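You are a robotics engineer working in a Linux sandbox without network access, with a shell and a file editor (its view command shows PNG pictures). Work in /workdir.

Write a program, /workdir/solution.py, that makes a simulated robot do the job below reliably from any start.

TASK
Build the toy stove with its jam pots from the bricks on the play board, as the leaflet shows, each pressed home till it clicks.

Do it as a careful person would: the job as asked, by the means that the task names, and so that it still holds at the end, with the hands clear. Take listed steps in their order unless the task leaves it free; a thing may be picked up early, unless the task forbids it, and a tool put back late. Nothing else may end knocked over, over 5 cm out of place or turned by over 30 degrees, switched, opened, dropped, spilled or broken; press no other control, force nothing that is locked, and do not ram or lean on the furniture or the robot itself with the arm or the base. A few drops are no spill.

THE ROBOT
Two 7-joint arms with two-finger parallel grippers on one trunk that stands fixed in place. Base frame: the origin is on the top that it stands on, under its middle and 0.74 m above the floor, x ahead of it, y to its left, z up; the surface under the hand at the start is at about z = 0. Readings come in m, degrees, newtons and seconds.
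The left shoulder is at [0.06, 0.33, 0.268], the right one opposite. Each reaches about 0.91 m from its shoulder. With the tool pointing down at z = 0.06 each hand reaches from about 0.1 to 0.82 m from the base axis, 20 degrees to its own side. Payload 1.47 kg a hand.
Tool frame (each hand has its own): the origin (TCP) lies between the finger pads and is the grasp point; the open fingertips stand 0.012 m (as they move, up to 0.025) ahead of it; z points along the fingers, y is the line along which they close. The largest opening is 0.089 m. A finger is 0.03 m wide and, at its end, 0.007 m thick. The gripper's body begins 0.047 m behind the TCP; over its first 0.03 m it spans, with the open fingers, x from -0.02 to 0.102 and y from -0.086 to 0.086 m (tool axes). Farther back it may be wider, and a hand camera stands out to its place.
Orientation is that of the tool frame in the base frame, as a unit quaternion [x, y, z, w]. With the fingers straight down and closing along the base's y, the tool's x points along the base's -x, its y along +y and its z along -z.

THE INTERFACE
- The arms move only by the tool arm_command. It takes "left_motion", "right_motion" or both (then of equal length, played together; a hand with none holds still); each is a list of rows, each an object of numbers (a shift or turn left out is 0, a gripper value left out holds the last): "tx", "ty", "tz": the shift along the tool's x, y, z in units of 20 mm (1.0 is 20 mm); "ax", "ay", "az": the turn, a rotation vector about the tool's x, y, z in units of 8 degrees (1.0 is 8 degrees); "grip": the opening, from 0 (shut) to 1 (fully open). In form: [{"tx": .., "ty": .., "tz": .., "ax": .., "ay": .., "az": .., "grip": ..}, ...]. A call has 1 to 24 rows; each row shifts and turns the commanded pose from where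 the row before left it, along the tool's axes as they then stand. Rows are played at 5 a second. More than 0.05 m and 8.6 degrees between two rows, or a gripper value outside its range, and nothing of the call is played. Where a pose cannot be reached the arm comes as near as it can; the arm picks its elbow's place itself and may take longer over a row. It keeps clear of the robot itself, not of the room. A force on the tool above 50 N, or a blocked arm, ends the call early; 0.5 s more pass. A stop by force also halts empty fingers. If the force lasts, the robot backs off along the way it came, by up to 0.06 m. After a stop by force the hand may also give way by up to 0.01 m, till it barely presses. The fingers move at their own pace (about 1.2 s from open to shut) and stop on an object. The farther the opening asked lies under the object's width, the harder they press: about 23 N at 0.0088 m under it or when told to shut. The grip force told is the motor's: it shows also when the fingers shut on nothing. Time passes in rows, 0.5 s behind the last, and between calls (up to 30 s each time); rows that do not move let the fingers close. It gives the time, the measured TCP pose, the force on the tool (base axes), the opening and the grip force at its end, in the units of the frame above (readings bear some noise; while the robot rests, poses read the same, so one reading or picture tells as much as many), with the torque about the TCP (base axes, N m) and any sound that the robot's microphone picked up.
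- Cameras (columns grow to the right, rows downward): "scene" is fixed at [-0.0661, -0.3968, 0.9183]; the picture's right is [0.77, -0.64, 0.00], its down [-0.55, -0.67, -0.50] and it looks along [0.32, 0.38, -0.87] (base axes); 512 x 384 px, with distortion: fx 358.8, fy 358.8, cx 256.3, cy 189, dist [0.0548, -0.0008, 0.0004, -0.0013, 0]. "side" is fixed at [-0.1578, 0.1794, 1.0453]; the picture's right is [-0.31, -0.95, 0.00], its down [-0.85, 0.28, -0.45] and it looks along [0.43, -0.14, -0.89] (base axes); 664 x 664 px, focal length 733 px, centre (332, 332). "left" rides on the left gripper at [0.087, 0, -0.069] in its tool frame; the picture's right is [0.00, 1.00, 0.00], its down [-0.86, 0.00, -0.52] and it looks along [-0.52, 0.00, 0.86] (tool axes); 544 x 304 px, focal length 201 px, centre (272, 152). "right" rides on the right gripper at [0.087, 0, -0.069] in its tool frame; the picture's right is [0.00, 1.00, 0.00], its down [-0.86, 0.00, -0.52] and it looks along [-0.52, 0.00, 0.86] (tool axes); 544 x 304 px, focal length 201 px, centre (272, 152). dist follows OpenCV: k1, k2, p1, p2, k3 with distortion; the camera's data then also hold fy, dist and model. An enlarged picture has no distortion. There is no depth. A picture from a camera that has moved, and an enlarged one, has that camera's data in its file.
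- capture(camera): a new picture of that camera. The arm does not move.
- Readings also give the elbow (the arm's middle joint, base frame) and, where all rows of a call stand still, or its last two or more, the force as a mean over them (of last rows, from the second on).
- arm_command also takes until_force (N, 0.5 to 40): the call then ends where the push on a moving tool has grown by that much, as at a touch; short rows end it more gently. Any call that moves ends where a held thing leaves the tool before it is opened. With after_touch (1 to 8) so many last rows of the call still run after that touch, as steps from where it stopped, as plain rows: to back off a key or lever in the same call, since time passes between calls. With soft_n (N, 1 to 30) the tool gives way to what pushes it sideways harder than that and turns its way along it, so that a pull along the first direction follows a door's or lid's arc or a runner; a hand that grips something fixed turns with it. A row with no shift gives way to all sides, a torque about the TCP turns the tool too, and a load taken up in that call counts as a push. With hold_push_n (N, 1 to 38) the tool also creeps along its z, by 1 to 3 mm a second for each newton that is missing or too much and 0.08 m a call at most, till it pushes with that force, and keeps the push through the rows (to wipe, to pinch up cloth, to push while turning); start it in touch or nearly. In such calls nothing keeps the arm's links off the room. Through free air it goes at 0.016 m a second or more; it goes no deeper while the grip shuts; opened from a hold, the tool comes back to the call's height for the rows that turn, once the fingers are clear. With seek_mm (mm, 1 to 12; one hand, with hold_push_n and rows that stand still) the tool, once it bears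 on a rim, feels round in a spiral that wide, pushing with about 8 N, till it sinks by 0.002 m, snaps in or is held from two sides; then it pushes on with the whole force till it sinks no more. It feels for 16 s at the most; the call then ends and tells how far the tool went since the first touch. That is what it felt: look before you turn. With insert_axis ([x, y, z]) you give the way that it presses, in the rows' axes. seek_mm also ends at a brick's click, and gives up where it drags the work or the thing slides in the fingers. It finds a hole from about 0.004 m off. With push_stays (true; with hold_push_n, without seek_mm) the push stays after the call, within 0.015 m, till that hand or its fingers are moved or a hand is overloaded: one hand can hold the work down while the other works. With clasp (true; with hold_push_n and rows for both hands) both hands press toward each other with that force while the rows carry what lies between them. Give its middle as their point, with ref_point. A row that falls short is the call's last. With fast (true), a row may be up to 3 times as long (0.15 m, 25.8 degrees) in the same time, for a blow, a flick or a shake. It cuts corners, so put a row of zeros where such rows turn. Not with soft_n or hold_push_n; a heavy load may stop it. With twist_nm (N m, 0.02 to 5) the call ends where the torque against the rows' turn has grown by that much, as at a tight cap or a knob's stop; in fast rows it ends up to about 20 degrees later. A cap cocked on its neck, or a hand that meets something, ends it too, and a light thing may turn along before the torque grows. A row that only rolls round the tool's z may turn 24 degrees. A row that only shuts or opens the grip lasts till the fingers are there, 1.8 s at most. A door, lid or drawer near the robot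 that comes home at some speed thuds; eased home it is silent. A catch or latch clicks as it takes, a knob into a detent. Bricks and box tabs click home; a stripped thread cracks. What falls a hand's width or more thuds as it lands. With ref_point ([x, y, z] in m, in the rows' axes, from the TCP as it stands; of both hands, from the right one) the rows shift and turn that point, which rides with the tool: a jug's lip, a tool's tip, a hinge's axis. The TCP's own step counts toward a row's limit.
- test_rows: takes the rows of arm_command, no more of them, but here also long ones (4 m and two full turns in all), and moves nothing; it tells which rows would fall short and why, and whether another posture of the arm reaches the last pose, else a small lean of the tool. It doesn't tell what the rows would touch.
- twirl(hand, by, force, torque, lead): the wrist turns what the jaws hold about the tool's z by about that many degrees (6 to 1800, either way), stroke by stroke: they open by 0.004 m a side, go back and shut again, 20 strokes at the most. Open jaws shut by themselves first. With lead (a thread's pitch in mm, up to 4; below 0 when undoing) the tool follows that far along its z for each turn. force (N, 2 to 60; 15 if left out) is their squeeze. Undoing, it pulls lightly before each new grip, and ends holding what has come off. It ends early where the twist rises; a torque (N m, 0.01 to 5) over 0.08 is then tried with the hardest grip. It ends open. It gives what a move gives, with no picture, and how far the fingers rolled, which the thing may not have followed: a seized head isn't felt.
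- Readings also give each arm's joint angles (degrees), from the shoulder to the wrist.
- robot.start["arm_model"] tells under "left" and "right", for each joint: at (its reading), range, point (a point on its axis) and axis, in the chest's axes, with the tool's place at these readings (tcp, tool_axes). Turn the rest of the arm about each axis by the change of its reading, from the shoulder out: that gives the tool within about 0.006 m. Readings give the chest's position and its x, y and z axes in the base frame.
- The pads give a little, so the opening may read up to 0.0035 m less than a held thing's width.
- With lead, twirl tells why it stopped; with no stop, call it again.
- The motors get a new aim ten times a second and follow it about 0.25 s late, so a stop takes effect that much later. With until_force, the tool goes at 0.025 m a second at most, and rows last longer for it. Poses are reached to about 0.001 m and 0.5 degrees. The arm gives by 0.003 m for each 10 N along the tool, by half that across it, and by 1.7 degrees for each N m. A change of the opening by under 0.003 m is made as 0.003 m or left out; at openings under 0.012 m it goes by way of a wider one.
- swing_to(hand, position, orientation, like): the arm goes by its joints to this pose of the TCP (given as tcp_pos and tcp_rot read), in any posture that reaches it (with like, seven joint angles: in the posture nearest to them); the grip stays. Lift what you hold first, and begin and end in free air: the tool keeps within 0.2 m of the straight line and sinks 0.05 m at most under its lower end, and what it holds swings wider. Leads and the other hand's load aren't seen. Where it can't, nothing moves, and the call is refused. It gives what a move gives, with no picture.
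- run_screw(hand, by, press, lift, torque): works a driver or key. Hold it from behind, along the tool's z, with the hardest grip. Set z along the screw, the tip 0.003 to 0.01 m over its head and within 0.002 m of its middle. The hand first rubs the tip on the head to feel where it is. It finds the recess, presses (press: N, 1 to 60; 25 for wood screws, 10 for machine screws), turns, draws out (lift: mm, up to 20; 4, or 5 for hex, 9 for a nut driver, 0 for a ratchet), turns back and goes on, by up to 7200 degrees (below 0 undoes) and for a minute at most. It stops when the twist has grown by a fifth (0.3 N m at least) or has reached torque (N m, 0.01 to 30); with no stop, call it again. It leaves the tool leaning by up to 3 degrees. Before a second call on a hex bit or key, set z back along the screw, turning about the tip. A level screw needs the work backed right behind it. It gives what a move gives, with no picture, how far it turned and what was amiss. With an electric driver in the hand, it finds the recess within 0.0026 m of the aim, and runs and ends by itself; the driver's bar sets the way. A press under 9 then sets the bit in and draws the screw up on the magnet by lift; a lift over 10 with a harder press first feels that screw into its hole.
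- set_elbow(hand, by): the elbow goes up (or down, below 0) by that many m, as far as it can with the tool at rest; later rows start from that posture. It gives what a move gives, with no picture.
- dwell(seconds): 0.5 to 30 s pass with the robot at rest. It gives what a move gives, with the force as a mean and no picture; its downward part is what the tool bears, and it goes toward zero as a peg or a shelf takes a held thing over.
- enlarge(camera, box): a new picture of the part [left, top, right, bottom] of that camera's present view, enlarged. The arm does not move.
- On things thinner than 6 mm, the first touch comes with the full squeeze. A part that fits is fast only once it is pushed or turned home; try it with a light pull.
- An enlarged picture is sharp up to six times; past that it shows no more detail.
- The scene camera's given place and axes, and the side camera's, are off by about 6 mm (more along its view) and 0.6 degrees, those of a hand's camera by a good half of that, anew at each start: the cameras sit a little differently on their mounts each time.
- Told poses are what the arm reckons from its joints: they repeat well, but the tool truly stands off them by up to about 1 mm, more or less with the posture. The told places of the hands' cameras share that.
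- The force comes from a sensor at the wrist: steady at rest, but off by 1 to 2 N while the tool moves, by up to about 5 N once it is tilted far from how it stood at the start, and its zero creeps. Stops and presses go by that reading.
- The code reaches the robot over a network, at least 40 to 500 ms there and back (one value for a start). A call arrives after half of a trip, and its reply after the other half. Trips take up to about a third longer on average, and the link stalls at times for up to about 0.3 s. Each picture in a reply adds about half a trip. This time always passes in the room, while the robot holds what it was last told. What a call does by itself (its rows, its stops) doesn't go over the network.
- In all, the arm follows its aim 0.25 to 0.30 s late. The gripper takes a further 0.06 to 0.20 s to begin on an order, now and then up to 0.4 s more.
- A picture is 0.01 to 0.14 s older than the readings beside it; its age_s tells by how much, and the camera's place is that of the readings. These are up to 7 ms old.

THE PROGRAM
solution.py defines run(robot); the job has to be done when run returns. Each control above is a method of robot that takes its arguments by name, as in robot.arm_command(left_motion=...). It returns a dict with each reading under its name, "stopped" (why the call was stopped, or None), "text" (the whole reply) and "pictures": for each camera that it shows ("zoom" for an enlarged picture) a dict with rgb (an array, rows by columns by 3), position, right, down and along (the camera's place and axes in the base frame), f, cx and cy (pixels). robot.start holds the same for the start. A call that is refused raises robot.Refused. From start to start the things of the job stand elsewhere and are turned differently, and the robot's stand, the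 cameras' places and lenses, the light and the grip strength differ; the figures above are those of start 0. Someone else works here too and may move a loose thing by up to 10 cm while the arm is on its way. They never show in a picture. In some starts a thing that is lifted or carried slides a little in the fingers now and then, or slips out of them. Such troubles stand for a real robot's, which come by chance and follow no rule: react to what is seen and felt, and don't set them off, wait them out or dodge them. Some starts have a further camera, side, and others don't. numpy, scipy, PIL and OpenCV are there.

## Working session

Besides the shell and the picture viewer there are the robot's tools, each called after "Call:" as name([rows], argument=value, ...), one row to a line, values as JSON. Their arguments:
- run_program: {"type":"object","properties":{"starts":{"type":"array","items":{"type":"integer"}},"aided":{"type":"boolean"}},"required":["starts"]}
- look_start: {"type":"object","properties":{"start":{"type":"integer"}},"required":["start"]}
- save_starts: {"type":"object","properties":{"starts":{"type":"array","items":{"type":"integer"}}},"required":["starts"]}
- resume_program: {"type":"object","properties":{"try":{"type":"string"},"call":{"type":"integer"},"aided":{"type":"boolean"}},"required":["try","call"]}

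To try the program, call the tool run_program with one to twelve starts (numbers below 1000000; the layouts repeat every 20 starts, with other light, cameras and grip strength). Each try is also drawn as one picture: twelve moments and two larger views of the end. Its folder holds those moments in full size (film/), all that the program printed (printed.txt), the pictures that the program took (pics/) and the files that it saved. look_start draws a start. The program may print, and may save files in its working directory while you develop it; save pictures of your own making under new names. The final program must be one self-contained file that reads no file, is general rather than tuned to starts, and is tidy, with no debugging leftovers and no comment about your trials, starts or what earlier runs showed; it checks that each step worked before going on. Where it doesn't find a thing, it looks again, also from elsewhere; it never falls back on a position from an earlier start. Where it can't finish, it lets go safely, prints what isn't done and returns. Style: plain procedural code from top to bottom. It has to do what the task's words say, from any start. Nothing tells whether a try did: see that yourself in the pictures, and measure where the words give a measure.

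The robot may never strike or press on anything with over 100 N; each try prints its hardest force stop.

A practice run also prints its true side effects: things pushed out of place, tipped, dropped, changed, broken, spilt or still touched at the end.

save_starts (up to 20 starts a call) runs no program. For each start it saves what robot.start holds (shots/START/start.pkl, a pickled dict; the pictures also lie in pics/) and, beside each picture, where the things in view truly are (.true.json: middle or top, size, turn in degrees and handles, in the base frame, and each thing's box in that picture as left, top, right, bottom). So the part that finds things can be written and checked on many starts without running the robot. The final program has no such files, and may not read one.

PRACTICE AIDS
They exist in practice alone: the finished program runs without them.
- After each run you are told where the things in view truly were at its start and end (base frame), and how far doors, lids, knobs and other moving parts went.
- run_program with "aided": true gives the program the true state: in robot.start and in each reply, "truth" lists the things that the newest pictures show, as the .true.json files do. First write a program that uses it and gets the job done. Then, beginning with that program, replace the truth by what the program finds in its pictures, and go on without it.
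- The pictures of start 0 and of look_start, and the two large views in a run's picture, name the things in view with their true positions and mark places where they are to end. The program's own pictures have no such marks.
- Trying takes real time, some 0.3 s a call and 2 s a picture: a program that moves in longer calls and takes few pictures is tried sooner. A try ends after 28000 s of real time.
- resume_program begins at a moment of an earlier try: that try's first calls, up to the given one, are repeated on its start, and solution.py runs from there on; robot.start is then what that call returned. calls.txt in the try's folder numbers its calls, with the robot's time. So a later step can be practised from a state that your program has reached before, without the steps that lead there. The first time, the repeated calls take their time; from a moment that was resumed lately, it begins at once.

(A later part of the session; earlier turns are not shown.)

```bash
cd /workdir && cat src/f_find.py
```

```text
# ---------------------------------------------------------------- finding the loose bricks

RANGE = 0.58
SHADES = ["black", "grey", "white"]


def alone(shape):
    return [(shape, np.eye(4))]


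def kinds_left(job):
    return [step[:2] for step in STEPS[len(job["model"]) - 1:]]


def kind_of(brick):
    return brick["colour"], brick["shape"]


def colour_of(job, view, shape, T, blockers):
    """Which of the colours that this shape is still wanted in the brick has (None if it has none of them), and how
    light its darkest parts are, which glare doesn't reach, against the ground round it, which shares its shadow."""
    size, inside, free = pixel_size(view, T[:3, 3]), silhouette(view, [body_solid(shape, T)]), silhouette(view, blockers) == 0
    mask = (cv2.erode(inside, disc(0.001 / size)) > 0) & free
    around = (cv2.dilate(inside, disc(0.02 / size)) > cv2.dilate(inside, disc(0.004 / size))) & free
    if not mask.any() or not around.any():
        return None, 0
    board, table = job["tones"][view["hand"]]
    warmth, greenness, _ = (view["tone"][mask] - (board + table) / 2).T
    light = np.percentile(view["tone"][..., 2][mask], 3) - np.median(view["tone"][..., 2][around])
    job["tone log"] = np.round([*np.percentile(warmth, (50, 80)), np.median(greenness), light], 2)  #D
    if np.percentile(warmth, 80) > 0.7:
        likely = ["yellow", "orange", "red"]
    elif np.median(greenness) > 0.15:
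        likely = []
    elif np.median(warmth) < -0.42 or np.median(greenness) < -0.15:
        likely = ["purple" if np.median(greenness) < 0.45 * np.median(warmth) else "blue"]
    else:
        likely = SHADES if light < -1.4 else SHADES[::-1]
    return next((colour for colour in likely if (colour, shape) in kinds_left(job)), None), light


def settle_shades(job, shape):
    """Once all black, grey and white bricks of a shape are found, tell them apart by comparing them."""
    wanted = sorted((colour for colour, other in kinds_left(job) if other == shape and colour in SHADES), key=SHADES.index)
    known = [brick for brick in job["loose"] if brick["shape"] == shape and brick["colour"] in SHADES]
    if len(known) == len(wanted):
        for brick, colour in zip(sorted(known, key=lambda brick: brick["light"]), wanted):
            brick["colour"] = colour


def outline_misfit(view, bare, shape, T, others):
    """The share of a brick's upper face that shows bare ground, and the share just round the brick that doesn't."""
    size, (centre, half, is_round) = pixel_size(view, T[:3, 3]), body_solid(shape, T)
    inside, free = silhouette(view, solids_of(shape, T)), cv2.dilate(silhouette(view, others), disc(0.003 / size)) == 0
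    axis = np.abs(T[2, :3]).argmax()
    lifted = pose(T[:3, axis] * np.sign(T[2, axis]) * 1.8 * half[axis]) @ centre
    upper = inside & silhouette(view, [(lifted, half, is_round)])
    within = (cv2.erode(upper, disc(0.0015 / size)) > 0) & free
    beyond = (cv2.dilate(inside, disc(0.008 / size)) > cv2.dilate(inside, disc(0.003 / size))) & free
    return (bare & within).sum() / (within.sum() + 1), (~bare & beyond).sum() / (beyond.sum() + 1)


def resting(shape, middle, floor, turn):
    """The brick in this orientation, lying on the floor with its middle over this point."""
    depth = -apply(turn, surface_points(shape) - (0, 0, SHAPES[shape][2] / 2))[:, 2].min()
    return pose((*middle[:2], floor + depth)) @ turn @ pose((0, 0, -SHAPES[shape][2] / 2))


def upright_turns(shape):
    step = 15 if SHAPES[shape][0] < 3 else 6 if SHAPES[shape][0] < 6 else 4
    return [spin("z", yaw) for yaw in range(0, symmetry(shape), step)]


def fallen_turns(shape):
    sides = [spin("x", 90)] + ([spin("y", 90)] if shape in ("2x3 brick", "1x2 brick") else [])
    step = 10 if SHAPES[shape][0] < 6 else 5
    turns = [spin("z", yaw) @ side for side in sides for yaw in range(0, 360, step)]
    return turns + [turn @ spin("x", 180) for turn in upright_turns(shape)]


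def ground_under(job, shape, T):
    """The height of a brick's lowest point, and that of the lowest ground under it and close round it."""
    points = apply(T, surface_points(shape))
    return points[:, 2].min(), cell_value(job["floor"], points + 0.5 * (points - points.mean(0))).min()


def grounded(job, view, shape, T):
    """The pose moved along the line of sight onto the table or the board, if it is about there."""
    if tilt_of(T) < 2.5:
        middle = middle_of(shape, T)
        T = level_pose(pose(middle - T[:3, 3]) @ T, middle[2] - SHAPES[shape][2] / 2)
    lowest, floor = ground_under(job, shape, T)
    change = (BOARD if lowest > BOARD / 2 else floor) - lowest
    return nearer_and_farther(view, T, [change])[0] if -0.003 <= change <= 0.005 else T


def unexplained(view, shape, T, blockers):
    """The share of the clear edges within a brick's outline that its model doesn't have."""
    size = pixel_size(view, T[:3, 3])
    inside = cv2.erode(silhouette(view, [body_solid(shape, T)]), disc(0.001 / size)) > silhouette(view, blockers)
    pixels = project(view, apply(T, visible_edges(alone(shape), T, view["T"][:3, 3], (), 0.0006)[:, :3]))
    drawn = np.zeros(inside.shape, np.uint8)
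    drawn[tuple(np.round(pixels[in_picture(view, pixels)]).astype(int).T[::-1])] = 1
    weight = view["strength"] ** 4 * inside
    return weight[cv2.dilate(drawn, disc(max(0.001 / size, 2))) == 0].sum() / (weight.sum() + 1e-9)


def buried(job, shape, T):
    """How far a brick would reach into the table (m), and the share of its body that would lie within the model."""
    centre, half, _ = body_solid(shape, T)
    points = apply(centre, 0.55 * half * np.array(list(product((-1, 0, 1), repeat=3))))
    return -apply(T, surface_points(shape))[:, 2].min(), in_boxes(points, model_solids(job)).mean()


def fitted(job, view, bare, shape, T, others):
    """A brick fitted from this pose, with its merit."""
    eye = view["T"][:3, 3]
    blockers = view["fingers"] + (model_solids(job) if share_hidden(job, shape, T, eye) > 0 else [])
    for _ in range(2):
        T, quality = refine([view], alone(shape), T, blockers, (T, (0.004, 0.004, 0.002, 0.15, 0.15, 0.15)), 0.0016)
    holes, spill = outline_misfit(view, bare, shape, T, others + view["fingers"])
    colour, light = colour_of(job, view, shape, T, view["fingers"])
    sunk, within = buried(job, shape, T)
    odd = unexplained(view, shape, T, view["fingers"])
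    merit = quality - holes - 0.6 * spill - 0.4 * odd - (colour is None)
    merit -= 50 * max(sunk - 0.003, 0) + 2 * within + max(share_hidden(job, shape, T, eye) - 0.3, 0)
    return {"colour": colour, "light": light, "shape": shape, "T": grounded(job, view, shape, T),
            "tone": job.get("tone log"), "raw": T, "odd": odd,  #D
            "quality": quality, "holes": holes, "merit": merit}


def best_fit(job, view, bare, shape, guesses, reach, others, tries=1):
    found = search(view, alone(shape), guesses, reach, view["fingers"])[:tries]
    return max((fitted(job, view, bare, shape, T, others) for _, T in found), key=lambda fit: fit["merit"])


def on_its_grid(job, view, bare, fit, others):
    """A fit, or a better one that lies a stud or more farther along: the rows of studs match there, too."""
    while 0.1 < fit["merit"] < 0.7 and not SHAPES[fit["shape"]][3]:
        shifts = [PITCH * np.eye(3)[axis] * sign for axis in (0, 1) for sign in (1, -1) if SHAPES[fit["shape"]][axis] > 1]
        other = max((fitted(job, view, bare, fit["shape"], fit["T"] @ pose(shift), others) for shift in shifts),
                    key=lambda fit: fit["merit"])
        if other["merit"] < fit["merit"] + 0.03:
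            break
        fit = other
    return fit


def solids_round(job, spot):
    """The model, and the loose bricks but the one at this spot."""
    here = [brick for brick in job["loose"] if norm(middle_of(brick["shape"], brick["T"])[:2] - spot[:2]) < 0.02]
    return [body_solid(shape, T) for shape, T in all_parts(job, here)]


def shapes_left(job):
    return [shape for shape in SHAPES if shape in [kind[1] for kind in kinds_left(job)]]


def turned_about(T, point, turn):
    return pose(point, turn) @ pose(-np.asarray(point)) @ T


def sides_of(shape):
    """Directions, some 14 degrees apart, from which a brick can be seen, but for those that show the same."""
    for latitude in np.radians(np.linspace(-90, 90, 13)):
        count = int(symmetry(shape) / 15 * np.cos(latitude) + 0.5) or 1
        for longitude in np.radians(np.arange(count) * symmetry(shape) / count):
            yield np.array([np.cos(longitude) * np.cos(latitude), np.sin(longitude) * np.cos(latitude), np.sin(latitude)])


def tumbled(job, view, edges, shape, spot, reach):
    """The best fit of a brick that may lie in any way near a spot. The search uses the view edges, which may be the
    same view with all known edges left out."""
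    eye, found = view["T"][:3, 3], []
    sight = (eye - spot) / norm(eye - spot)
    for side in sides_of(shape):
        T = pose(spot, Rotation.align_vectors(sight, side)[0].as_rotvec()) @ pose((0, 0, -SHAPES[shape][2] / 2))
        rows = visible_edges(alone(shape), T, eye, (), 0.0015)
        angles = np.arange(0, 2 * np.pi, min(0.0035 / half_size(shape).max(), 0.2))
        matches = [slide_search(edges, rows, turned_about(T, spot, sight * angle), reach) for angle in angles]
        found += [((score - 0.1) * np.sqrt(len(rows)), T) for score, T in sorted(matches, key=lambda match: -match[0])[:2]]
    fits, bare, others = [], bare_ground(job, view)[1], solids_round(job, spot)
    for _, T in sorted(found, key=lambda match: -match[0])[:10]:
        for size in (1, 0.5):
            T = search(edges, alone(shape), nearer_and_farther(view, T, size * np.arange(-3, 4) * 0.006), 0.003)[0][1]
            turns = np.radians(6 * size) * np.vstack([np.zeros(3), np.eye(3), -np.eye(3)])
            T = search(edges, alone(shape), [turned_about(T, middle_of(shape, T), turn) for turn in turns], 0.003)[0][1]
        fits.append(fitted(job, view, bare, shape, T, others))
    return max(fits, key=lambda fit: fit["merit"])


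def convincing(fit):
    return fit["merit"] > 0.42 and fit["quality"] > 0.5 and fit["holes"] < 0.25


def lost_shapes(job):
    return sorted({shape for _, shape in missing(job)}) if job["last seen"] is not None else []


def identify(job, view, spot, reach):
    """The brick that lies near a spot; None if no shape fits."""
    bare, floor = bare_ground(job, view)[1], float(cell_value(job["floor"], spot))
    shapes, others = shapes_left(job), solids_round(job, spot)

    def guesses(shape, turns):
        return [resting(shape, spot, floor, turn) for turn in turns]

    def leaning(fit):
        middle = middle_of(fit["shape"], fit["T"])
        level = pose(turn=turn_of(level_pose(fit["T"], 0)))
        return [resting(fit["shape"], middle, 0, pose(turn=np.radians(lean) * np.array([np.cos(way), np.sin(way), 0]))
                        @ level @ spin("z", yaw))
                for lean in (9, 18) for way in np.arange(8) * np.pi / 4 for yaw in (-6, 0, 6)]

    def ranked(fits):
        return sorted(fits, key=lambda fit: -fit["merit"])

    def upright(tries):
        return [best_fit(job, view, bare, shape, guesses(shape, upright_turns(shape)), reach, others, tries) for shape in shapes]

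    fits = ranked(upright(1))
    if fits[0]["merit"] < 0.65:
        fits = ranked(upright(3))
        fits = ranked([on_its_grid(job, view, bare, fit, others) for fit in fits[:2]] + fits[2:])
        fits = ranked(fits + [best_fit(job, view, bare, fit["shape"], leaning(fit), 0.012, others, 2) for fit in fits[:3]])
    if fits[0]["merit"] < 0.55:
        fits = ranked(fits + [best_fit(job, view, bare, shape, guesses(shape, fallen_turns(shape)), reach, others, 2)
                              for shape in shapes])
    if 0.1 < fits[0]["merit"] < 0.55:
        middle = middle_of(fits[0]["shape"], fits[0]["T"])
        fits = ranked(fits + [tumbled(job, view, view, shape, middle, 0.02) for shape in lost_shapes(job)[:2]])
    log(job, "  identify", np.round(spot * 1000), *["| %s m%.2f q%.2f h%.2f o%.2f t%.0f" % (f["shape"], f["merit"], f["quality"], f["holes"], f["odd"], tilt_of(f["T"])) for f in fits[:3]])  #D
    return fits[0] if convincing(fits[0]) else None


def remember(job, brick):
    """Enter a brick, in place of any that was thought to lie there."""
    middle = middle_of(brick["shape"], brick["T"])
    job["loose"] = [other for other in job["loose"] if norm(middle_of(other["shape"], other["T"]) - middle) > 0.014] + [brick]
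    settle_shades(job, brick["shape"])
    log(job, "  found", brick["colour"], brick["shape"], fmt(brick["T"]), "raw z %.1f" % (1000 * brick.get("raw", brick["T"])[2, 3]), "m %.2f" % brick.get("merit", 0), brick.get("tone"))  #D


def forget(job, brick):
    job["loose"] = [other for other in job["loose"] if other is not brick]


def look_again(job, hand, brick):
    """Look closely at where a brick should lie. Gives the brick that does lie there, or None."""
    shape, spot = brick["shape"], middle_of(brick["shape"], brick["T"])
    view = look(job, hand, spot, 0.045 + 2 * half_size(shape).max())
    bare, others = bare_ground(job, view)[1], solids_round(job, spot)
    seen = best_fit(job, view, bare, shape, [brick["T"] @ spin("z", yaw) for yaw in (0, -4, 4)], 0.006, others)
    seen = on_its_grid(job, view, bare, seen, others)
    forget(job, brick)
    job["last seen"] = spot
    if seen["merit"] < 0.55:
        log(job, "  doubt m%.2f q%.2f" % (seen["merit"], seen["quality"]))  #D
        other = identify(job, view, spot, 0.025)
        if seen["merit"] < 0.42 or (other and other["merit"] > seen["merit"] + 0.08):
            seen = other
    if seen:
        if seen["shape"] == shape and norm(middle_of(shape, seen["T"]) - spot) < 0.01:
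            seen.update(colour=brick["colour"], light=brick.get("light", seen["light"]))
        remember(job, seen)
    return seen


def strange_edges(job, view, plate):
    """The view without the edges of the model, wherever that shows as it should, and of the known loose bricks."""
    rows = visible_edges(job["model"], plate, view["T"][:3, 3], view["fingers"], 0.0005)
    pixels, normals = project_edges(view, rows, plate)
    offsets, clear = edge_offsets(view, pixels, normals, 1.5)
    shown, size = in_picture(view, pixels), pixel_size(view, plate[:3, 3])
    cells = tuple(np.round(pixels[shown]).astype(int).T[::-1])
    drawn, borne_out = np.zeros((2, *view["size"][::-1]), np.float32)
    np.add.at(drawn, cells, 1)
    np.add.at(borne_out, cells, (clear * (np.abs(offsets) < 1.2))[shown])
    share = ndimage.gaussian_filter(borne_out, 0.003 / size) / (ndimage.gaussian_filter(drawn, 0.003 / size) + 1e-6)
    known = cv2.dilate(np.uint8((drawn > 0) & (share > 0.42)), disc(0.002 / size))
    loose = [solid for brick in job["loose"] for solid in solids_of(brick["shape"], brick["T"])]
    known |= cv2.dilate(silhouette(view, loose + view["fingers"]), disc(0.003 / size))
    return dict(view, field=view["field"] * (known == 0)[..., None], clearness=view["clearness"] * (known == 0))


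def look_over_model(job, hand):
    """Look for a lost brick on the model and close round it."""
    view = look(job, hand, np.array([*job["plate"][:2, 3], model_top(job) / 2]), 0.19)
    plate, _ = refine([view], job["model"], search(view, job["model"], [job["plate"]], 0.004, view["fingers"])[0][1],
                      view["fingers"], (job["plate"], (0.005, 0.005, 0.002, 0.02, 0.02, 0.05)))
    edges, size = strange_edges(job, view, plate), pixel_size(view, plate[:3, 3])
    near = cv2.dilate(silhouette(view, model_solids(job)), disc(0.015 / size))
    strangeness = ndimage.gaussian_filter(edges["clearness"] ** 3, 0.008 / size) * near
    points = np.vstack([apply(T, surface_points(shape)) for shape, T in built_parts(job)])
    for _ in range(2):
        pixel = np.array(np.unravel_index(strangeness.argmax(), strangeness.shape)[::-1])
        ray = [on_level(view, pixel, z) for z in np.arange(model_top(job) + 0.01, BOARD + 0.006, -0.003)]
        spot = next((point for point in ray if norm(points - point).min() < 0.008), ray[-1])
        fits = [tumbled(job, view, edges, shape, spot, 0.025) for shape in lost_shapes(job)[:2]]
        log(job, "  on model", np.round(spot * 1000), "s %.3f" % strangeness.max(), *["| %s m%.2f q%.2f h%.2f o%.2f %s" % (f["shape"], f["merit"], f["quality"], f["holes"], f["odd"], fmt(f["T"])) for f in fits])  #D
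        for fit in fits:
            if convincing(fit):
                remember(job, fit)
                return
        strangeness[norm(pixel_grid(view) - pixel) < 0.025 / size] = 0


def glance(job, hand):
    """Take a whole view, bring the map and the list of bricks up to date, and look closely at what is new."""
    wide = look(job, hand)
    bare, seen, free = map_view(job, wide)
    eye = wide["T"][:3, 3]
    for brick in job["loose"]:
        if norm(brick["T"][:2, 3] - eye[:2]) < eye[2] and in_picture(wide, project(wide, brick["T"][:3, 3]), 25) \
                and outline_misfit(wide, bare, brick["shape"], brick["T"], wide["fingers"])[0] > 0.4:
            log(job, "  gone?", kind_of(brick))  #D
            look_again(job, hand, brick)
    update_room(job)
    pixels = project(wide, np.dstack([CELLS, np.full(seen.shape, BOARD / 2)]))
    cut_off = ~in_picture(wide, pixels, 5) | (sample(cv2.dilate(silhouette(wide, wide["fingers"]), disc(9)), pixels) > 0)
    large = cv2.dilate(cv2.morphologyEx(np.uint8(~free), cv2.MORPH_OPEN, disc(0.042 / CELL)), disc(0.01 / CELL))
    near = (norm(CELLS - eye[:2]) < 1.3 * eye[2]) & (norm(CELLS - job["centre"]) < RANGE)
    new = seen & ~free & (large == 0) & near
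    job["cleared"] |= free & near
    for _ in range(30):
        known = cv2.dilate(silhouette(wide, [solid for part in all_parts(job) for solid in solids_of(*part)]), disc(3))
        new &= sample(known, pixels) == 0
        labels, count = ndimage.label(cv2.morphologyEx(np.uint8(new), cv2.MORPH_OPEN, np.ones((3, 3))))
        if not count:
            break
        patch = labels == 1 + np.bincount(labels.ravel())[1:].argmax()
        spot, brick = on_level(wide, pixels[patch].mean(0), 0.014), None
        if not (patch & cut_off).any():
            brick = identify(job, look(job, hand, spot, 0.13), spot, 0.012 + 0.3 * np.ptp(CELLS[patch], axis=0).max())
        if brick:
            remember(job, brick)
        if not brick or patch.sum() * CELL ** 2 < 0.002:
            new &= ~patch
        else:
            new &= norm(CELLS - CELLS[patch].mean(0)) > 0.008
    if lost_shapes(job) and norm(job["plate"][:2, 3] - eye[:2]) < 0.7 * eye[2] \
            and in_picture(wide, project(wide, job["plate"][:3, 3]), 50):
        look_over_model(job, hand)
    update_room(job)
    for brick in job["loose"]:
        lowest, floor = ground_under(job, brick["shape"], brick["T"])
        brick["T"] = above(brick["T"], max(floor - lowest, 0))


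def missing(job):
    """The kinds of brick that are still to be built in but whose place isn't known."""
    wanted = kinds_left(job)
    for brick in job["loose"]:
        if kind_of(brick) in wanted:
            wanted.remove(kind_of(brick))
    return wanted


def in_sight(job, hand, tool, points):
    """Which points on the table this hand's camera would see well from a pose, with the fingers open."""
    lens = dict(job["lens"][hand], T=tool @ job["mount"][hand])
    eye = lens["T"][:3, 3]
    solids = robot_solids(job, 0.015) + [body_solid(shape, T) for shape, T in built_parts(job)[1::3]]
    solids += [(T, half + 0.004, False) for T, half, _ in finger_solids(tool, OPENING)]
    seen = in_picture(lens, project(lens, points), 25) & (norm(points[:, :2] - eye[:2]) < 1.1 * eye[2])
    seen[seen] = ~hidden(points[seen], eye, solids)
    return seen


def hunt(job, found):
    """Look from one place after another until found() is true: each time from where most is in sight of the
    ground that hasn't been seen bare yet, above all near the place where a brick was seen last."""
    if found():
        return True
    cells = CELLS[::4, ::4].reshape(-1, 2)
    cells = cells[(norm(cells - job["centre"]) < RANGE) & (cell_value(job["room"], cells) > 0.01)]
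    on_model = over_plate(job, cells)
    points, views = np.column_stack([cells, np.where(on_model, model_top(job), 0.01)]), []
    for hand, x, y, yaw in product(HANDS, (0.1, 0.2, 0.3, 0.4), np.arange(-1, 5) * 0.12, range(0, 360, 45)):
        tool = downward((x, job["centre"][1] + HANDS[hand] * y, LOOKOUT), yaw)
        if effort(job, hand, tool) < 2 and gap_to_tall_things(job, tool, gripper_boxes(OPENING, OPENING)) > 0.03:
            views.append((hand, tool, in_sight(job, hand, tool, points)))
    likely = np.ones(len(cells))
    if job["last seen"] is not None:
        likely += 100 * np.exp(-(norm(cells - job["last seen"][:2]) / 0.1) ** 2)
    for _ in range(min(16, len(views))):
        open_ground = ~job["cleared"] & (cv2.dilate(np.uint8(footprints(job)), disc(3)) == 0)
        weights = likely * (cell_value(open_ground, cells) | on_model)
        worth = [weights[seen].sum() / (3 + effort(job, hand, tool) + (hand != job["busy"])) for hand, tool, seen in views]
        hand, tool, seen = views.pop(int(np.argmax(worth)))
        likely[seen] *= 0.5
        take_turn(job, hand)
        if travel(job, hand, tool, OPENING):
            glance(job, hand)
        if found():
            return True
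    return False
```

```bash
cd /workdir && cat src/g_plan.py
```

```text
# ---------------------------------------------------------------- choosing how to hold a brick
# A hold is a shape, its pose H in the tool's axes and its width between the fingers.

GIVE = 0.003
MARGIN = 0.004
WIDEST = 0.075
TURN_COST = 30
SHOVE = 0.035


def by_cost(options):
    """The (cost, option) pairs that are possible at all, the cheapest first."""
    return sorted((pair for pair in options if pair[0] < np.inf), key=lambda pair: pair[0])


def cheapest(options, surcharge):
    """The option of least cost, from (cost, option) pairs and a further cost that is slow to work out."""
    least, best = np.inf, None
    for cost, option in by_cost(options):
        if cost >= least:
            break
        cost += surcharge(option)
        if cost < least:
            least, best = cost, option
    return best and dict(best, cost=least)


def shortfall(gap, least, ample):
    """A cost that grows as a gap shrinks below what is ample."""
    return np.inf if gap < least else 3 * max((ample - gap) / (ample - least), 0) ** 2


def closing_frames(shape, up, step):
    """Axes, within the brick's, whose z is the side that lies up and whose y is a line to close along."""
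    is_round = SHAPES[shape][3]
    if np.abs(up).argmax() == 2:
        frame, step = spin("x", 0 if up[2] > 0 else 180), step if is_round else 90
    else:
        frame, step = spin("z", heading(up) if is_round else 90 * round(heading(up) / 90)) @ spin("y", 90), 90
    return [frame @ spin("z", yaw) for yaw in range(0, 360, step)]


def holds_on(shape, frames, pitches, offsets):
    """Holds that bite well enough, each with its cost. The tool is pitched about the closing line and offset
    across it, and the fingertips end a little above the brick's underside or above studs there."""
    for frame in frames:
        points = apply(inverse(frame), surface_points(shape))
        low, high = points.min(0), points.max(0)
        middle, width = (low + high) / 2, high[1] - low[1]
        faces = points[points[:, 1] < low[1] + 0.0002], points[points[:, 1] > high[1] - 0.0002]
        lifts = [lift + max(high[2] - low[2] - 0.032, 0) for lift in (0.0013, 0.0045, 0.008, 0.0105)]
        for pitch, offset, lift in product(pitches if width < WIDEST else (), offsets, lifts):
            height = low[2] + lift + FINGER_HALF * abs(np.sin(np.radians(pitch)))
            tips = pose((middle[0] + offset, middle[1], height)) @ spin("y", 180 + pitch)
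            x, _, z = zip(*[apply(inverse(tips), face).T for face in faces])
            bite = min(np.minimum(-z[k], FINGER_HALF - np.abs(x[k])).max() for k in (0, 1))
            if bite > 0.003:
                H = inverse(frame @ tips @ pose((0, 0, -tip_reach(width - GIVE))))
                cost = 0.02 / min(bite, 0.011) + abs(pitch) / 12 + 50 * abs(offset) + 0.002 / (lift + 0.003)
                yield cost, {"shape": shape, "H": H, "width": width}


def boxes_round(hold):
    return gripper_boxes(hold["width"] - GIVE, hold["width"] + 2 * MARGIN)


def seat_obstacles(job, step, skip=()):
    """Points that the gripper could meet at a step's seat, in the seat's axes."""
    seat = job["plate"] @ seat_of(step)
    points = apply(inverse(seat), obstacle_points(job, seat[:3, 3], skip))
    under = (np.abs(points[:, :2]) < half_size(step[1])[:2]).all(1) & (points[:, 2] < STUD_H + 0.0005)
    return points[(points[:, 2] > 0.0005) & ~under]


def seat_holds(job, step, skip):
    """The better holds with which a step's brick can be pressed home, each with its cost, the best first."""
    shape, points, holds = step[1], seat_obstacles(job, step, skip), []
    if (np.abs(points - (0, 0, SHAPES[shape][2] / 2)) < half_size(shape) - 0.001).all(1).any():
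        return []
    for frame in closing_frames(shape, (0, 0, 1), 15):
        holds += by_cost((cost + shortfall(gap_to_points(inverse(hold["H"]), boxes_round(hold), points), 0.0018, 0.004), hold)
                         for cost, hold in holds_on(shape, [frame], (0, -10, 10), np.arange(-3, 4) * 0.0025))[:8]
    seat, eye = job["plate"] @ seat_of(step), job["mount"]["left"][:3, 3]
    holds = by_cost((cost + 2.5 * share_hidden(job, shape, seat, apply(seat @ inverse(hold["H"]), eye)), hold)
                    for cost, hold in holds)
    return [(cost, hold) for cost, hold in holds if cost < holds[0][0] + 3]


def effort(job, hand, tool, spare=0):
    """What it costs this hand to work at a pose, with the other one parked."""
    wrist = tool[:3, 3] - WRIST * tool[:3, 2]
    apart = min(norm(point[:2] - job["parking"][other_hand(hand)][:2, 3]) for point in (tool[:3, 3], wrist))
    return strain(job, hand, tool, spare) + shortfall(apart, 0.2, 0.3) + 0.1 * (hand != job["busy"])


def crowding(job, hand, tool, hold, obstacles):
    """What it costs to open or shut the fingers round a brick at a pose."""
    for tried_hand, tried in job["tried"]:
        if tried_hand == hand and norm(tried[:3, 3] - tool[:3, 3]) < 0.02 and norm(turn_of(inverse(tried) @ tool)) < 0.3:
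            return np.inf
    boxes = boxes_round(hold)
    if gap_to_floor(job, tool, boxes) < 0.0006 or lowest_of(tool, boxes[1:]) < BOARD + 0.004:
        return np.inf
    cost = shortfall(gap_to_tall_things(job, tool, boxes), 0.003, 0.025)
    return cost if cost == np.inf else cost + shortfall(gap_to_points(tool, boxes, obstacles), 0.0015, 0.008)


def best_pick(job, options):
    obstacles = {}

    def surcharge(plan):
        brick = plan["brick"]
        if id(brick) not in obstacles:
            obstacles[id(brick)] = obstacle_points(job, brick["T"][:3, 3], [brick])
        return crowding(job, plan["hand"], plan["tool"], plan["hold"], obstacles[id(brick)])

    return cheapest(options, surcharge)


def direct_plan(job, step, bricks, holds):
    """The best way to take one of these bricks so that the same hand can press it home; None if there is none."""
    options, seat = [], job["plate"] @ seat_of(step)
    for (cost, hold), hand in product(holds, HANDS):
        placing = inverse(hold["H"])
        cost += effort(job, hand, seat @ placing, SPARE)
        for brick, turn in product(bricks if cost < np.inf else (), range(0, 360, symmetry(step[1]))):
            if tilt_of(brick["T"]) < 30:
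                tool = brick["T"] @ spin("z", turn) @ placing
                plan = {"hand": hand, "brick": brick, "tool": tool, "placing": placing, "seating cost": cost,
                        "hold": dict(hold, H=inverse(tool) @ brick["T"])}
                options.append((cost + effort(job, hand, tool), plan))
    return best_pick(job, options)


def turns_needed(shape, up):
    """How many quarter turns, each with a new grip, set a brick upright that lies with this side up."""
    if abs(up[2]) > 0.7:
        return 0 if up[2] > 0 else 2
    return 1 if 2 * np.abs(np.cross(up, (0, 0, 1))) @ half_size(shape) < WIDEST else 2


def ways_to_rest(hold):
    """The tool's poses, each with its cost, that stand a held brick on a floor at the origin."""
    shape, H = hold["shape"], hold["H"]
    across = np.cross(H[1, :3], (0, 0, 1))
    sides = [across / (norm(across) + 1e-9)] if SHAPES[shape][3] else list(np.eye(3)[:2])
    for side, sign in product(sides + [np.array([0, 0, 1])], (1, -1)):
        up = sign * H[:3, :3] @ side
        if up[2] < -0.48 and abs(up[1]) < 0.3:
            tool = downward((0, 0, 0), 0)
            axis = np.cross(tool[:3, :3] @ up, (0, 0, 1))
            tool = pose(turn=axis * np.arccos(min(-up[2], 1)) / (norm(axis) + 1e-12)) @ tool
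            middle = middle_of(shape, tool @ H)
            tool = pose((-middle[0], -middle[1], -apply(tool @ H, surface_points(shape))[:, 2].min())) @ tool
            boxes = boxes_round(hold)
            drop = max(0.001 - lowest_of(tool, boxes[:1]), 0.0105 - lowest_of(tool, boxes[1:]), 0)
            if drop < 0.0045:
                yield TURN_COST * turns_needed(shape, sign * side) + 600 * drop, pose((0, 0, drop)) @ tool


def side_up(brick):
    """The direction, in a brick's axes, that lies nearest to the vertical."""
    up = brick["T"][2, :3]
    if np.abs(up).argmax() == 2:
        return 0, 0, np.sign(up[2])
    step = 5 if SHAPES[brick["shape"]][3] else 90
    return tuple(np.round(spin("z", step * round(heading(up) / step))[:3, 0], 3))


@lru_cache
def relay_holds(shape, up):
    """The holds on a brick that lies with this side up. Their cost includes that of the turns still needed after."""
    reach, pitches = max(half_size(shape).max(), 0.016), (0, -12, 12, -24, 24, -35, 35, -45, 45, -55, 55)
    holds = holds_on(shape, closing_frames(shape, up, 30), pitches, np.linspace(-reach, reach, 9))
    if turns_needed(shape, up) == 0:
        return by_cost(holds)
    return by_cost((cost + min([np.inf] + [rest for rest, _ in ways_to_rest(hold)]), hold) for cost, hold in holds)


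def relay_plan(job, bricks, must_turn=False):
    """The best way to take one of these bricks only to set it down, upright or nearer to that, in the open."""
    options = []
    for brick, hand in product(bricks, HANDS):
        limit = TURN_COST * turns_needed(brick["shape"], side_up(brick)) if must_turn else np.inf
        for cost, hold in relay_holds(brick["shape"], side_up(brick)):
            if cost < limit:
                tool = brick["T"] @ inverse(hold["H"])
                options.append((cost + effort(job, hand, tool),
                                {"hand": hand, "brick": brick, "tool": tool, "placing": None, "hold": dict(hold)}))
    return best_pick(job, options)


def free_spots(job, shape):
    """Places on even, bare ground with room for a brick and the fingers, the nearest to the model first."""
    taken = footprints(job) | (job["room"] < 0.05) | (job["slant of bare"] > 1.5)
    taken |= cv2.morphologyEx(np.uint8(job["floor"] > 0), cv2.MORPH_GRADIENT, disc(1)) > 0
    clear = ndimage.distance_transform_edt(~taken) * CELL > norm(half_size(shape)[:2]) + 0.02
    spots = CELLS[::8, ::8][clear[::8, ::8]]
    return spots[np.argsort(norm(spots - job["plate"][:2, 3] - (0.1, 0)))][:60]


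def resting_plan(job, hand, hold, step, holds):
    """Where to set a held brick down: upright if may be, and so that it can be taken again for its next turn
    or, with one of these holds, for the step."""
    options = []
    for (cost, tool), spot, yaw in product(ways_to_rest(hold), free_spots(job, hold["shape"]), range(0, 360, 30)):
        tool = pose((*spot, cell_value(job["floor"], spot))) @ spin("z", yaw) @ tool
        cost += effort(job, hand, tool, SPARE) + 4 * norm(spot - job["plate"][:2, 3] - (0.1, 0))
        options.append((cost, {"tool": tool}))

    def surcharge(option):
        tool = option["tool"]
        brick = {"shape": hold["shape"], "T": tool @ hold["H"]}
        cost = crowding(job, hand, tool, hold, obstacle_points(job, tool[:3, 3]))
        if cost == np.inf or not holds:
            return cost
        onward = direct_plan(job, step, [brick], holds[:8]) if tilt_of(brick["T"]) < 30 else relay_plan(job, [brick], True)
        return cost + (10 if onward is None else 0)

    return cheapest(by_cost(options)[:150], surcharge)


def shove_plan(job, brick):
    """The best way to shove a brick that can't be taken to a freer place with the shut fingertips."""
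    own, boxes, options = apply(brick["T"], surface_points(brick["shape"])), gripper_boxes(0, 0), []
    middle, obstacles = own.mean(0), obstacle_points(job, brick["T"][:3, 3], [brick])
    solids = [(T, half - 0.002, False) for T, half, _ in (body_solid(*part) for part in all_parts(job, [brick]))]
    heights = np.linspace(own[:, 2].min() + 0.002, own[:, 2].max() - 0.004, 4) - middle[2]
    tools = [(abs(pitch) / 15 + 80 * (abs(aside) + height),
              downward((0, aside, height), yaw) @ spin("y", pitch) @ pose((0, 0, -tip_reach(0))))
             for yaw, pitch, aside, height in product(range(0, 360, 30), (0, -15, 15), np.arange(-2, 3) * 0.008, heights)]
    for way in range(0, 360, 30):
        axes = pose(middle, turn_of(job["plate"])) @ spin("z", way)
        ahead = SHOVE * axes[:3, 0]
        if not any(in_boxes(own + share * ahead, solids).any() for share in (0.3, 0.6, 1)):
            free = min(norm(obstacles - middle - ahead).min(initial=0.05), cell_value(job["room"], middle + ahead))
            options += [(cost - 80 * free, {"tool": axes @ tool, "ahead": ahead}) for cost, tool in tools]

    def blocked(tool):
        return gap_to_floor(job, tool, boxes) < 0.001 or gap_to_points(tool, boxes, obstacles[::2]) < 0.002

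    def surcharge(plan):
        tool, ahead = plan["tool"], plan["ahead"]
        if gap_to_points(above(tool, 0.002), boxes[:1], own) > 0 or blocked(tool):
            return np.inf
        while gap_to_points(tool, boxes, own) < 0.003:
            tool = pose(-0.1 * ahead) @ tool
        plan["way"] = way = [above(tool, 0.04), tool, pose(ahead) @ tool]
        if any(blocked(tool) for tool in subdivide(way, 0.008)[::-1]):
            return np.inf
        cost, plan["hand"] = min((max(effort(job, hand, tool) for tool in way), hand) for hand in HANDS)
        return cost + shortfall(min(gap_to_tall_things(job, tool, boxes) for tool in way), 0.003, 0.02)

    return cheapest(options, surcharge)
```

```bash
cd /workdir && cat src/h_hand.py
```

```text
# ---------------------------------------------------------------- taking bricks and pressing them home

ON_TOP = 0.0036
HOVER = 0.008


def holding(job, hand, hold):
    return -0.006 < width_of(job, hand) - hold["width"] < 0.003


def feel_to(job, hand, poses):
    """Move gently; false if the tool meets something on the way."""
    return move(job, hand, poses, 0.0045, until_force=6)


def back_out(job, hand, distance=0.05):
    move(job, hand, [tool_pose(job, hand) @ pose((0, 0, -distance))])


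def pick_up(job, plan):
    """Go over a brick, look at it once more, take it and lift it."""
    hand, brick, hold = plan["hand"], plan["brick"], plan["hold"]
    take_turn(job, hand)
    hover = plan["tool"] @ pose((0, 0, -0.06))
    if not travel(job, hand, hover, hold["width"] + 2 * MARGIN, beyond=[plan["tool"]]):
        job["tried"].append((hand, plan["tool"]))
        return False
    seen = look_again(job, hand, brick)
    if seen is None or kind_of(seen) != kind_of(brick):
        return False
    change = inverse(brick["T"]) @ seen["T"]
    log(job, "  again", fmt(change))  #D
    if brick["shape"] == "small round brick":
        change = change @ spin("z", -heading(change[:3, 0]))
    if norm(change[:3, 3]) > 0.004 or norm(turn_of(change)) > np.radians(8):
        return False
    T = brick["T"] @ change
    tool = T @ inverse(hold["H"])
    move(job, hand, [tool @ pose((0, 0, -0.04))])
    feel_to(job, hand, [tool])
    if norm(tool_pose(job, hand)[:3, 3] - tool[:3, 3]) < 0.002:
        hold["H"] = inverse(tool_pose(job, hand)) @ T
        set_width(job, hand, 0)
        if holding(job, hand, hold):
            job["held"][hand] = dict(hold, colour=seen["colour"], light=seen["light"])
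            if not over_plate(job, T[:2, 3]) or comes_away(job, hand):
                forget(job, seen)
                move(job, hand, [raised(tool_pose(job, hand), tool[2, 3] + 0.03)])
                return True
            del job["held"][hand]
        set_width(job, hand, min(max(width_of(job, hand), hold["width"]) + 2 * MARGIN, OPENING))
    move(job, hand, [tool @ pose((0, 0, -0.06))])
    still = look_again(job, hand, seen)
    if still and norm(still["T"][:3, 3] - T[:3, 3]) < 0.003:
        job["tried"].append((hand, tool))
    return False


def measure_hold(job, hand, view=None):
    """Find how the brick sits between the fingers, where it may have slid or turned."""
    hold, tool = job["held"][hand], tool_pose(job, hand)
    shape, parts = hold["shape"], alone(hold["shape"])
    view = view or look(job, hand, middle_of(shape, tool @ hold["H"]), 0.03 + 2 * half_size(shape).max())
    pads = pose((0, 0, tip_reach(hold["width"]) - 0.005))

    def fit(guesses, reach):
        T = search(view, parts, [tool @ H for H in guesses], reach, view["fingers"])[0][1]
        return refine([view], parts, T, view["fingers"], (T, (0.002, 0.002, 0.002, 0.05, 0.05, 0.1)))

    T, quality = fit([hold["H"]], 0.002)
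    if quality < 0.6 or norm((inverse(tool) @ T)[:3, 3] - hold["H"][:3, 3]) > 0.0015:
        yaws = (-12, 0, 12) if shape.startswith("round") else (0,)
        slid = [pose((0, 0, down)) @ pads @ spin("y", pitch) @ inverse(pads) @ hold["H"] @ spin("z", yaw)
                for down in (-0.004, 0, 0.004, 0.008) for pitch in range(-30, 31, 6) for yaw in yaws]
        T, quality = max((T, quality), fit(slid, 0.012), key=lambda result: result[1])
    log(job, "  hold", fmt(inverse(hold["H"]) @ inverse(tool) @ T), "q %.2f" % quality, "H", fmt(inverse(tool) @ T))  #D
    if quality > 0.45:
        hold["H"] = inverse(tool) @ T
    return quality > 0.45


def seating_pose(seat, hold, placing):
    """The tool's pose, turned about as planned, that has the held brick on its seat."""
    turn = heading((placing @ hold["H"])[:3, 0])
    if symmetry(hold["shape"]) >= 90:
        turn -= wrap(turn, symmetry(hold["shape"]))
    return seat @ spin("z", turn) @ inverse(hold["H"])


def away_from_neighbours(job, step):
    """The direction, in the seat's axes, that leads off the bricks which stand close beside it."""
    points, half = seat_obstacles(job, step), half_size(step[1])[:2]
    points = points[(points[:, 2] > STUD_H + 0.001) & (np.abs(points[:, :2]) < half + 0.002).all(1), :2]
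    way = -(np.sign(points) * (np.abs(points) > half)).sum(0)
    way = np.sign(way) * (np.abs(way) > 0.5 * np.abs(way).max())
    return np.array([*way, 0])


def outward(job, hand, distance):
    """A level shift away from the hand's shoulder: the way in which the arm bends when it pushes down."""
    offset = wrist_offset(job, hand, tool_pose(job, hand))
    return pose((*(offset * distance / norm(offset)), 0))


def bear_down(job, hand, force, **options):
    command(job, hand, [{}] * 5, hold_push_n=force, insert_axis=[float(v) for v in -tool_pose(job, hand)[2, :3]], **options)


def push_down(job, hand, home, forces):
    """Go down till the tool touches, then push with one force after another till a brick clicks, giving way sideways,
    and ease off again. home is the tool's height with the brick home. A brick that stays on top of the studs feels
    round for them."""
    def height():
        return tool_pose(job, hand)[2, 3] - home

    clicks, load = job["clicks"], 0
    touched = not move(job, hand, [above(tool_pose(job, hand), -height() - 0.0025)], 0.0013, until_force=4)
    for force in forces:
        if touched and job["clicks"] <= clicks and height() > -0.0025:
            load = force
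            bear_down(job, hand, load, soft_n=1.5)
            if force == forces[0] and 0.003 < height() < 0.006:
                bear_down(job, hand, load, seek_mm=3)
            if height() > ON_TOP:
                break
    while load > 9:
        load = max(load - 9, 9)
        bear_down(job, hand, load, soft_n=1.5)
    if load:
        move(job, hand, [above(outward(job, hand, 0.0022) @ tool_pose(job, hand), 0.0026)])


def comes_away(job, hand):
    """Lift the held brick off the model. If the model isn't seen to stay behind, go back down."""
    tool = tool_pose(job, hand)
    move(job, hand, [above(tool, 0.012)])
    view = look(job, hand, job["plate"][:3, 3] + (0, 0, 0.02), 0.16)
    plate = fit_plate(job, view, job["plate"], 0.008, heights=(0, 0.006, 0.012), blockers=held_solids(job, hand))
    if plate is not None and plate[2, 3] < BOARD + 0.0025:
        return True
    feel_to(job, hand, [tool])
    return False


def reach_seat(job, hand, step, placing):
    """Carry the brick to a place over its seat, from where the model is seen as it stands now."""
    hold = job["held"][hand]
    height = max(model_top(job) + 0.02 - BOARD - seat_of(step)[2, 3], 0.035)
    for _ in range(3):
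        before = job["plate"]
        goal = seating_pose(before @ seat_of(step), hold, placing)
        if strain(job, hand, goal) == np.inf or not travel(job, hand, above(goal, height), load=hold, beyond=[goal]):
            return False
        if not (holding(job, hand, hold) and measure_hold(job, hand) and find_plate(job, hand)):
            return False
        if norm((above(seating_pose(job["plate"] @ seat_of(step), hold, placing), height) - tool_pose(job, hand))[:3, 3]) < 0.02:
            tool = seating_pose(np.eye(4), hold, placing)
            return gap_to_points(tool, boxes_round(hold), seat_obstacles(job, step)) > 0.0008 and tool[2, 2] < -0.9
    return False


def aim_at_seat(job, hand, step, placing, trusting):
    """Lower the held brick to just over its studs and see both in one view: gives the seat's pose, or None.
    If trusting, the last sight of the model will do where this view shows too little of it."""
    hold, seat = job["held"][hand], seat_of(step)
    goal = seating_pose(job["plate"] @ seat @ pose(0.002 * away_from_neighbours(job, step) + (0, 0, HOVER)), hold, placing)
    move(job, hand, [above(goal, max(tool_pose(job, hand)[2, 3] - goal[2, 3] - 0.004, 0))])
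    if not feel_to(job, hand, [goal]) or not holding(job, hand, hold):
        return None
    view = look(job, hand, (job["plate"] @ seat)[:3, 3], 0.11)
    measure_hold(job, hand, view)
    plate = fit_plate(job, view, job["plate"], 0.005, blockers=held_solids(job, hand))
    if plate is None:
        return job["plate"] @ seat if trusting else None
    return plate @ seat


def has_clicked(job):
    """Whether the brick that is now being built in has clicked, and nothing has come loose."""
    return job["clicks"] >= len(job["model"])


def on_its_studs(job, hand, step):
    """Whether the held brick has gone onto its studs, where they are now."""
    view = look(job, hand, (job["plate"] @ seat_of(step))[:3, 3], 0.11)
    measure_hold(job, hand, view)
    plate = fit_plate(job, view, job["plate"], 0.006, blockers=held_solids(job, hand))
    if plate is not None:
        job["plate"] = level_pose(plate, BOARD)
    off = inverse(job["plate"] @ seat_of(step)) @ tool_pose(job, hand) @ job["held"][hand]["H"]
    log(job, "  sits", fmt(off))  #D
    return off[2, 3] < ON_TOP and norm(off[:2, 3]) < 0.004 and tilt_of(off) < 8


def press_on(job, hand, step, placing, seat):
    """Press the held brick onto its studs. True once it is on them, whether or not it has clicked."""
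    hold = job["held"][hand]
    goal = outward(job, hand, -0.00025) @ seating_pose(seat, hold, placing)
    log(job, "  hover", fmt(inverse(seat) @ tool_pose(job, hand) @ hold["H"]))  #D
    if norm((goal - tool_pose(job, hand))[:2, 3]) > 0.005 or tool_pose(job, hand)[2, 3] < goal[2, 3] + 0.004:
        return False
    for height in (0.0054, 0.0068, 0.0054):
        move(job, hand, [above(goal, height)])
        if norm((goal - tool_pose(job, hand))[:2, 3]) < 0.00055:
            break
    log(job, "  before", fmt(inverse(goal @ hold["H"]) @ tool_pose(job, hand) @ hold["H"]))  #D
    push_down(job, hand, goal[2, 3], (13, 18, 22, 26))
    log(job, "  after", has_clicked(job), fmt(inverse(goal @ hold["H"]) @ tool_pose(job, hand) @ hold["H"]))  #D
    return has_clicked(job) or (holding(job, hand, hold) and (on_its_studs(job, hand, step) or not comes_away(job, hand)))


def let_go(job, hand):
    hold = job["held"].pop(hand)
    set_width(job, hand, hold["width"] + 2 * MARGIN)
    return hold


def viewpoints(job, hand, shape, T):
    """Poses over a brick at the model from which the hand's camera sees it, the best first."""
    place, options = pushed_out(job, hand, np.array([*T[:2, 3], model_top(job) + 0.06])), []
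    for yaw in range(0, 360, 30):
        tool = downward(place, yaw)
        options.append((effort(job, hand, tool) + 10 * share_hidden(job, shape, T, (tool @ job["mount"][hand])[:3, 3]), tool))
    return [tool for _, tool in by_cost(options)]


def stands_proud(job, hand, step):
    """By how much a step's brick stands above its seat; None if it isn't there."""
    shape, seat = step[1], seat_of(step)
    view = look(job, hand, middle_of(shape, job["plate"] @ seat), 0.12)
    plate = fit_plate(job, view, job["plate"], 0.006, blockers=solids_of(shape, job["plate"] @ seat))
    if plate is None:
        return None
    job["plate"] = level_pose(plate, BOARD)
    blockers = view["fingers"] + [body_solid(part, plate @ P) for part, P in job["model"]]
    T = search(view, alone(shape), [above(plate @ seat, lift) for lift in (0, 0.002)], 0.001, blockers)[0][1]
    T, quality = refine([view], alone(shape), T, blockers, (plate @ seat, (0.00005, 0.00005, 0.004, 0.03, 0.03, 0.01)))
    log(job, "  proud", fmt(inverse(plate @ seat) @ T), "q %.2f" % quality)  #D
    foot = half_size(shape) * [(1, 1, 0), (1, -1, 0), (-1, 1, 0), (-1, -1, 0)]
    if quality < 0.5 or share_hidden(job, shape, job["plate"] @ seat, view["T"][:3, 3]) > 0.5:
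        return None
    return apply(inverse(plate @ seat) @ T, foot)[:, 2].max()


def pressing_pose(job, hand, step):
    """Where the shut fingertips bear on the middle of a step's brick, as nearly as its neighbours let them."""
    seat, obstacles, options = job["plate"] @ seat_of(step), seat_obstacles(job, step), []
    top = SHAPES[step[1]][2] + STUD_H
    obstacles = obstacles[(np.abs(obstacles) > (*half_size(step[1])[:2] + PLAY, top + PLAY)).any(1)]
    for yaw, offset in product(range(0, 360, 15), (0, -0.004, 0.004, -0.008, 0.008)):
        tool = downward((0, 0, top + tip_reach(0)), yaw) @ pose((offset, 0, 0))
        turn = norm(turn_of(inverse(tool_pose(job, hand)) @ seat @ tool))
        options.append((effort(job, hand, seat @ tool) + turn + 200 * abs(offset), {"tool": tool}))
    best = cheapest(options, lambda option: shortfall(
        gap_to_points(above(option["tool"], -0.001), gripper_boxes(0, 0), obstacles), 0.001, 0.004))
    return best and seat @ best["tool"]


def press_with_tips(job, hand, step):
    """Press a brick that sits on its studs with the shut fingertips."""
    tool = pressing_pose(job, hand, step)
    if tool is not None and travel(job, hand, above(tool, 0.03), 0.04):
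        set_width(job, hand, 0)
        if feel_to(job, hand, [above(tool, 0.006)]):
            push_down(job, hand, tool[2, 3], (16, 22, 27, 32, 38))
        move(job, hand, [above(tool, 0.04)])
        set_width(job, hand, 0.05)


def inspect(job, hand, step):
    """By how much a step's brick stands above its seat, seen from here or from a better place; None if it isn't there."""
    proud = stands_proud(job, hand, step)
    for tool in viewpoints(job, hand, step[1], job["plate"] @ seat_of(step))[:3]:
        if proud is None and travel(job, hand, tool, 0.07) and find_plate(job, hand):
            proud = stands_proud(job, hand, step)
    return proud


def press_home(job, hand, step):
    """See that the brick on a step's seat is home, and press it till it is. If it isn't, it counts as loose."""
    proud = inspect(job, hand, step)
    for _ in range(3):
        if proud is not None and (proud > 0.0012 or not has_clicked(job)):
            press_with_tips(job, hand, step)
            proud = inspect(job, hand, step)
    if has_clicked(job) if proud is None else proud < 0.0012:
        return True
    look_again(job, hand, {"colour": step[0], "shape": step[1], "T": above(job["plate"] @ seat_of(step), proud or STUD_H)})
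    return False


def make_fast(job):
    """If a brick of the model was heard to come loose, press on one after another till it clicks again."""
    built, hand = STEPS[:len(job["model"]) - 1], job["busy"]
    for step in reversed(built):
        if job["clicks"] < len(built) and pressing_pose(job, hand, step) is not None and find_plate(job, hand):
            log(job, "MAKE FAST", step)  #D
            press_with_tips(job, hand, step)
    job["clicks"] = len(built)


def fit_on(job, hand, step, placing):
    """Build the held brick in."""
    for attempt in range(4):
        if not reach_seat(job, hand, step, placing):
            break
        seat = aim_at_seat(job, hand, step, placing, attempt > 0)
        if seat is not None and press_on(job, hand, step, placing, seat):
            let_go(job, hand)
            move(job, hand, [above(tool_pose(job, hand), 0.05)])
            return press_home(job, hand, step)
    return False


def set_down(job, hand, tool):
    """Go toward this pose till the held brick touches, let go of it and see how it lies."""
    feel_to(job, hand, [tool])
    T = tool_pose(job, hand) @ job["held"][hand]["H"]
    hold = let_go(job, hand)
    back_out(job, hand, 0.06)
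    look_again(job, hand, dict(hold, T=T))


def put_down(job, hand, step, holds):
    """Set the held brick down on a free spot: on one that suits the step, or else where the hand parks."""
    hold = job["held"][hand]
    move(job, hand, [raised(tool_pose(job, hand), 0.13)])
    for _ in range(6):
        if not holding(job, hand, hold):
            return
        measure_hold(job, hand)
        plan = resting_plan(job, hand, hold, step, holds if step[:2] == kind_of(hold) else ())
        if plan is None:
            break
        job["tried"].append((hand, plan["tool"]))
        if travel(job, hand, above(plan["tool"], 0.025), load=hold, beyond=[plan["tool"]]) and holding(job, hand, hold):
            job["tried"].pop()
            before = hold["H"]
            measure_hold(job, hand)
            return set_down(job, hand, plan["tool"] @ before @ inverse(hold["H"]))
    travel(job, hand, job["parking"][hand], load=hold)
    set_down(job, hand, above(tool_pose(job, hand), -tool_pose(job, hand)[2, 3]))


def shove(job, brick):
    """Shove a brick that can't be taken. Where that can't be done either, it is looked for anew."""
    plan = shove_plan(job, brick)
    log(job, "SHOVE", kind_of(brick), plan and (plan["hand"], np.round(plan["ahead"], 3), fmt(plan["way"][1]), plan["cost"]))  #D
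    if plan is not None:
        hand, way = plan["hand"], plan["way"]
        take_turn(job, hand)
        if travel(job, hand, way[0], 0.03, beyond=way[1:]):
            seen = look_again(job, hand, brick)
            if seen is None or norm((seen["T"] - brick["T"])[:3, 3]) > 0.003:
                return
            set_width(job, hand, 0)
            feel_to(job, hand, way[1:])
            move(job, hand, [above(tool_pose(job, hand), 0.06)])
            set_width(job, hand, 0.06)
            forget(job, seen)
            look_again(job, hand, dict(seen, T=pose(0.8 * plan["ahead"]) @ seen["T"]))
    job["last seen"] = brick["T"][:3, 3]
    forget(job, brick)
```

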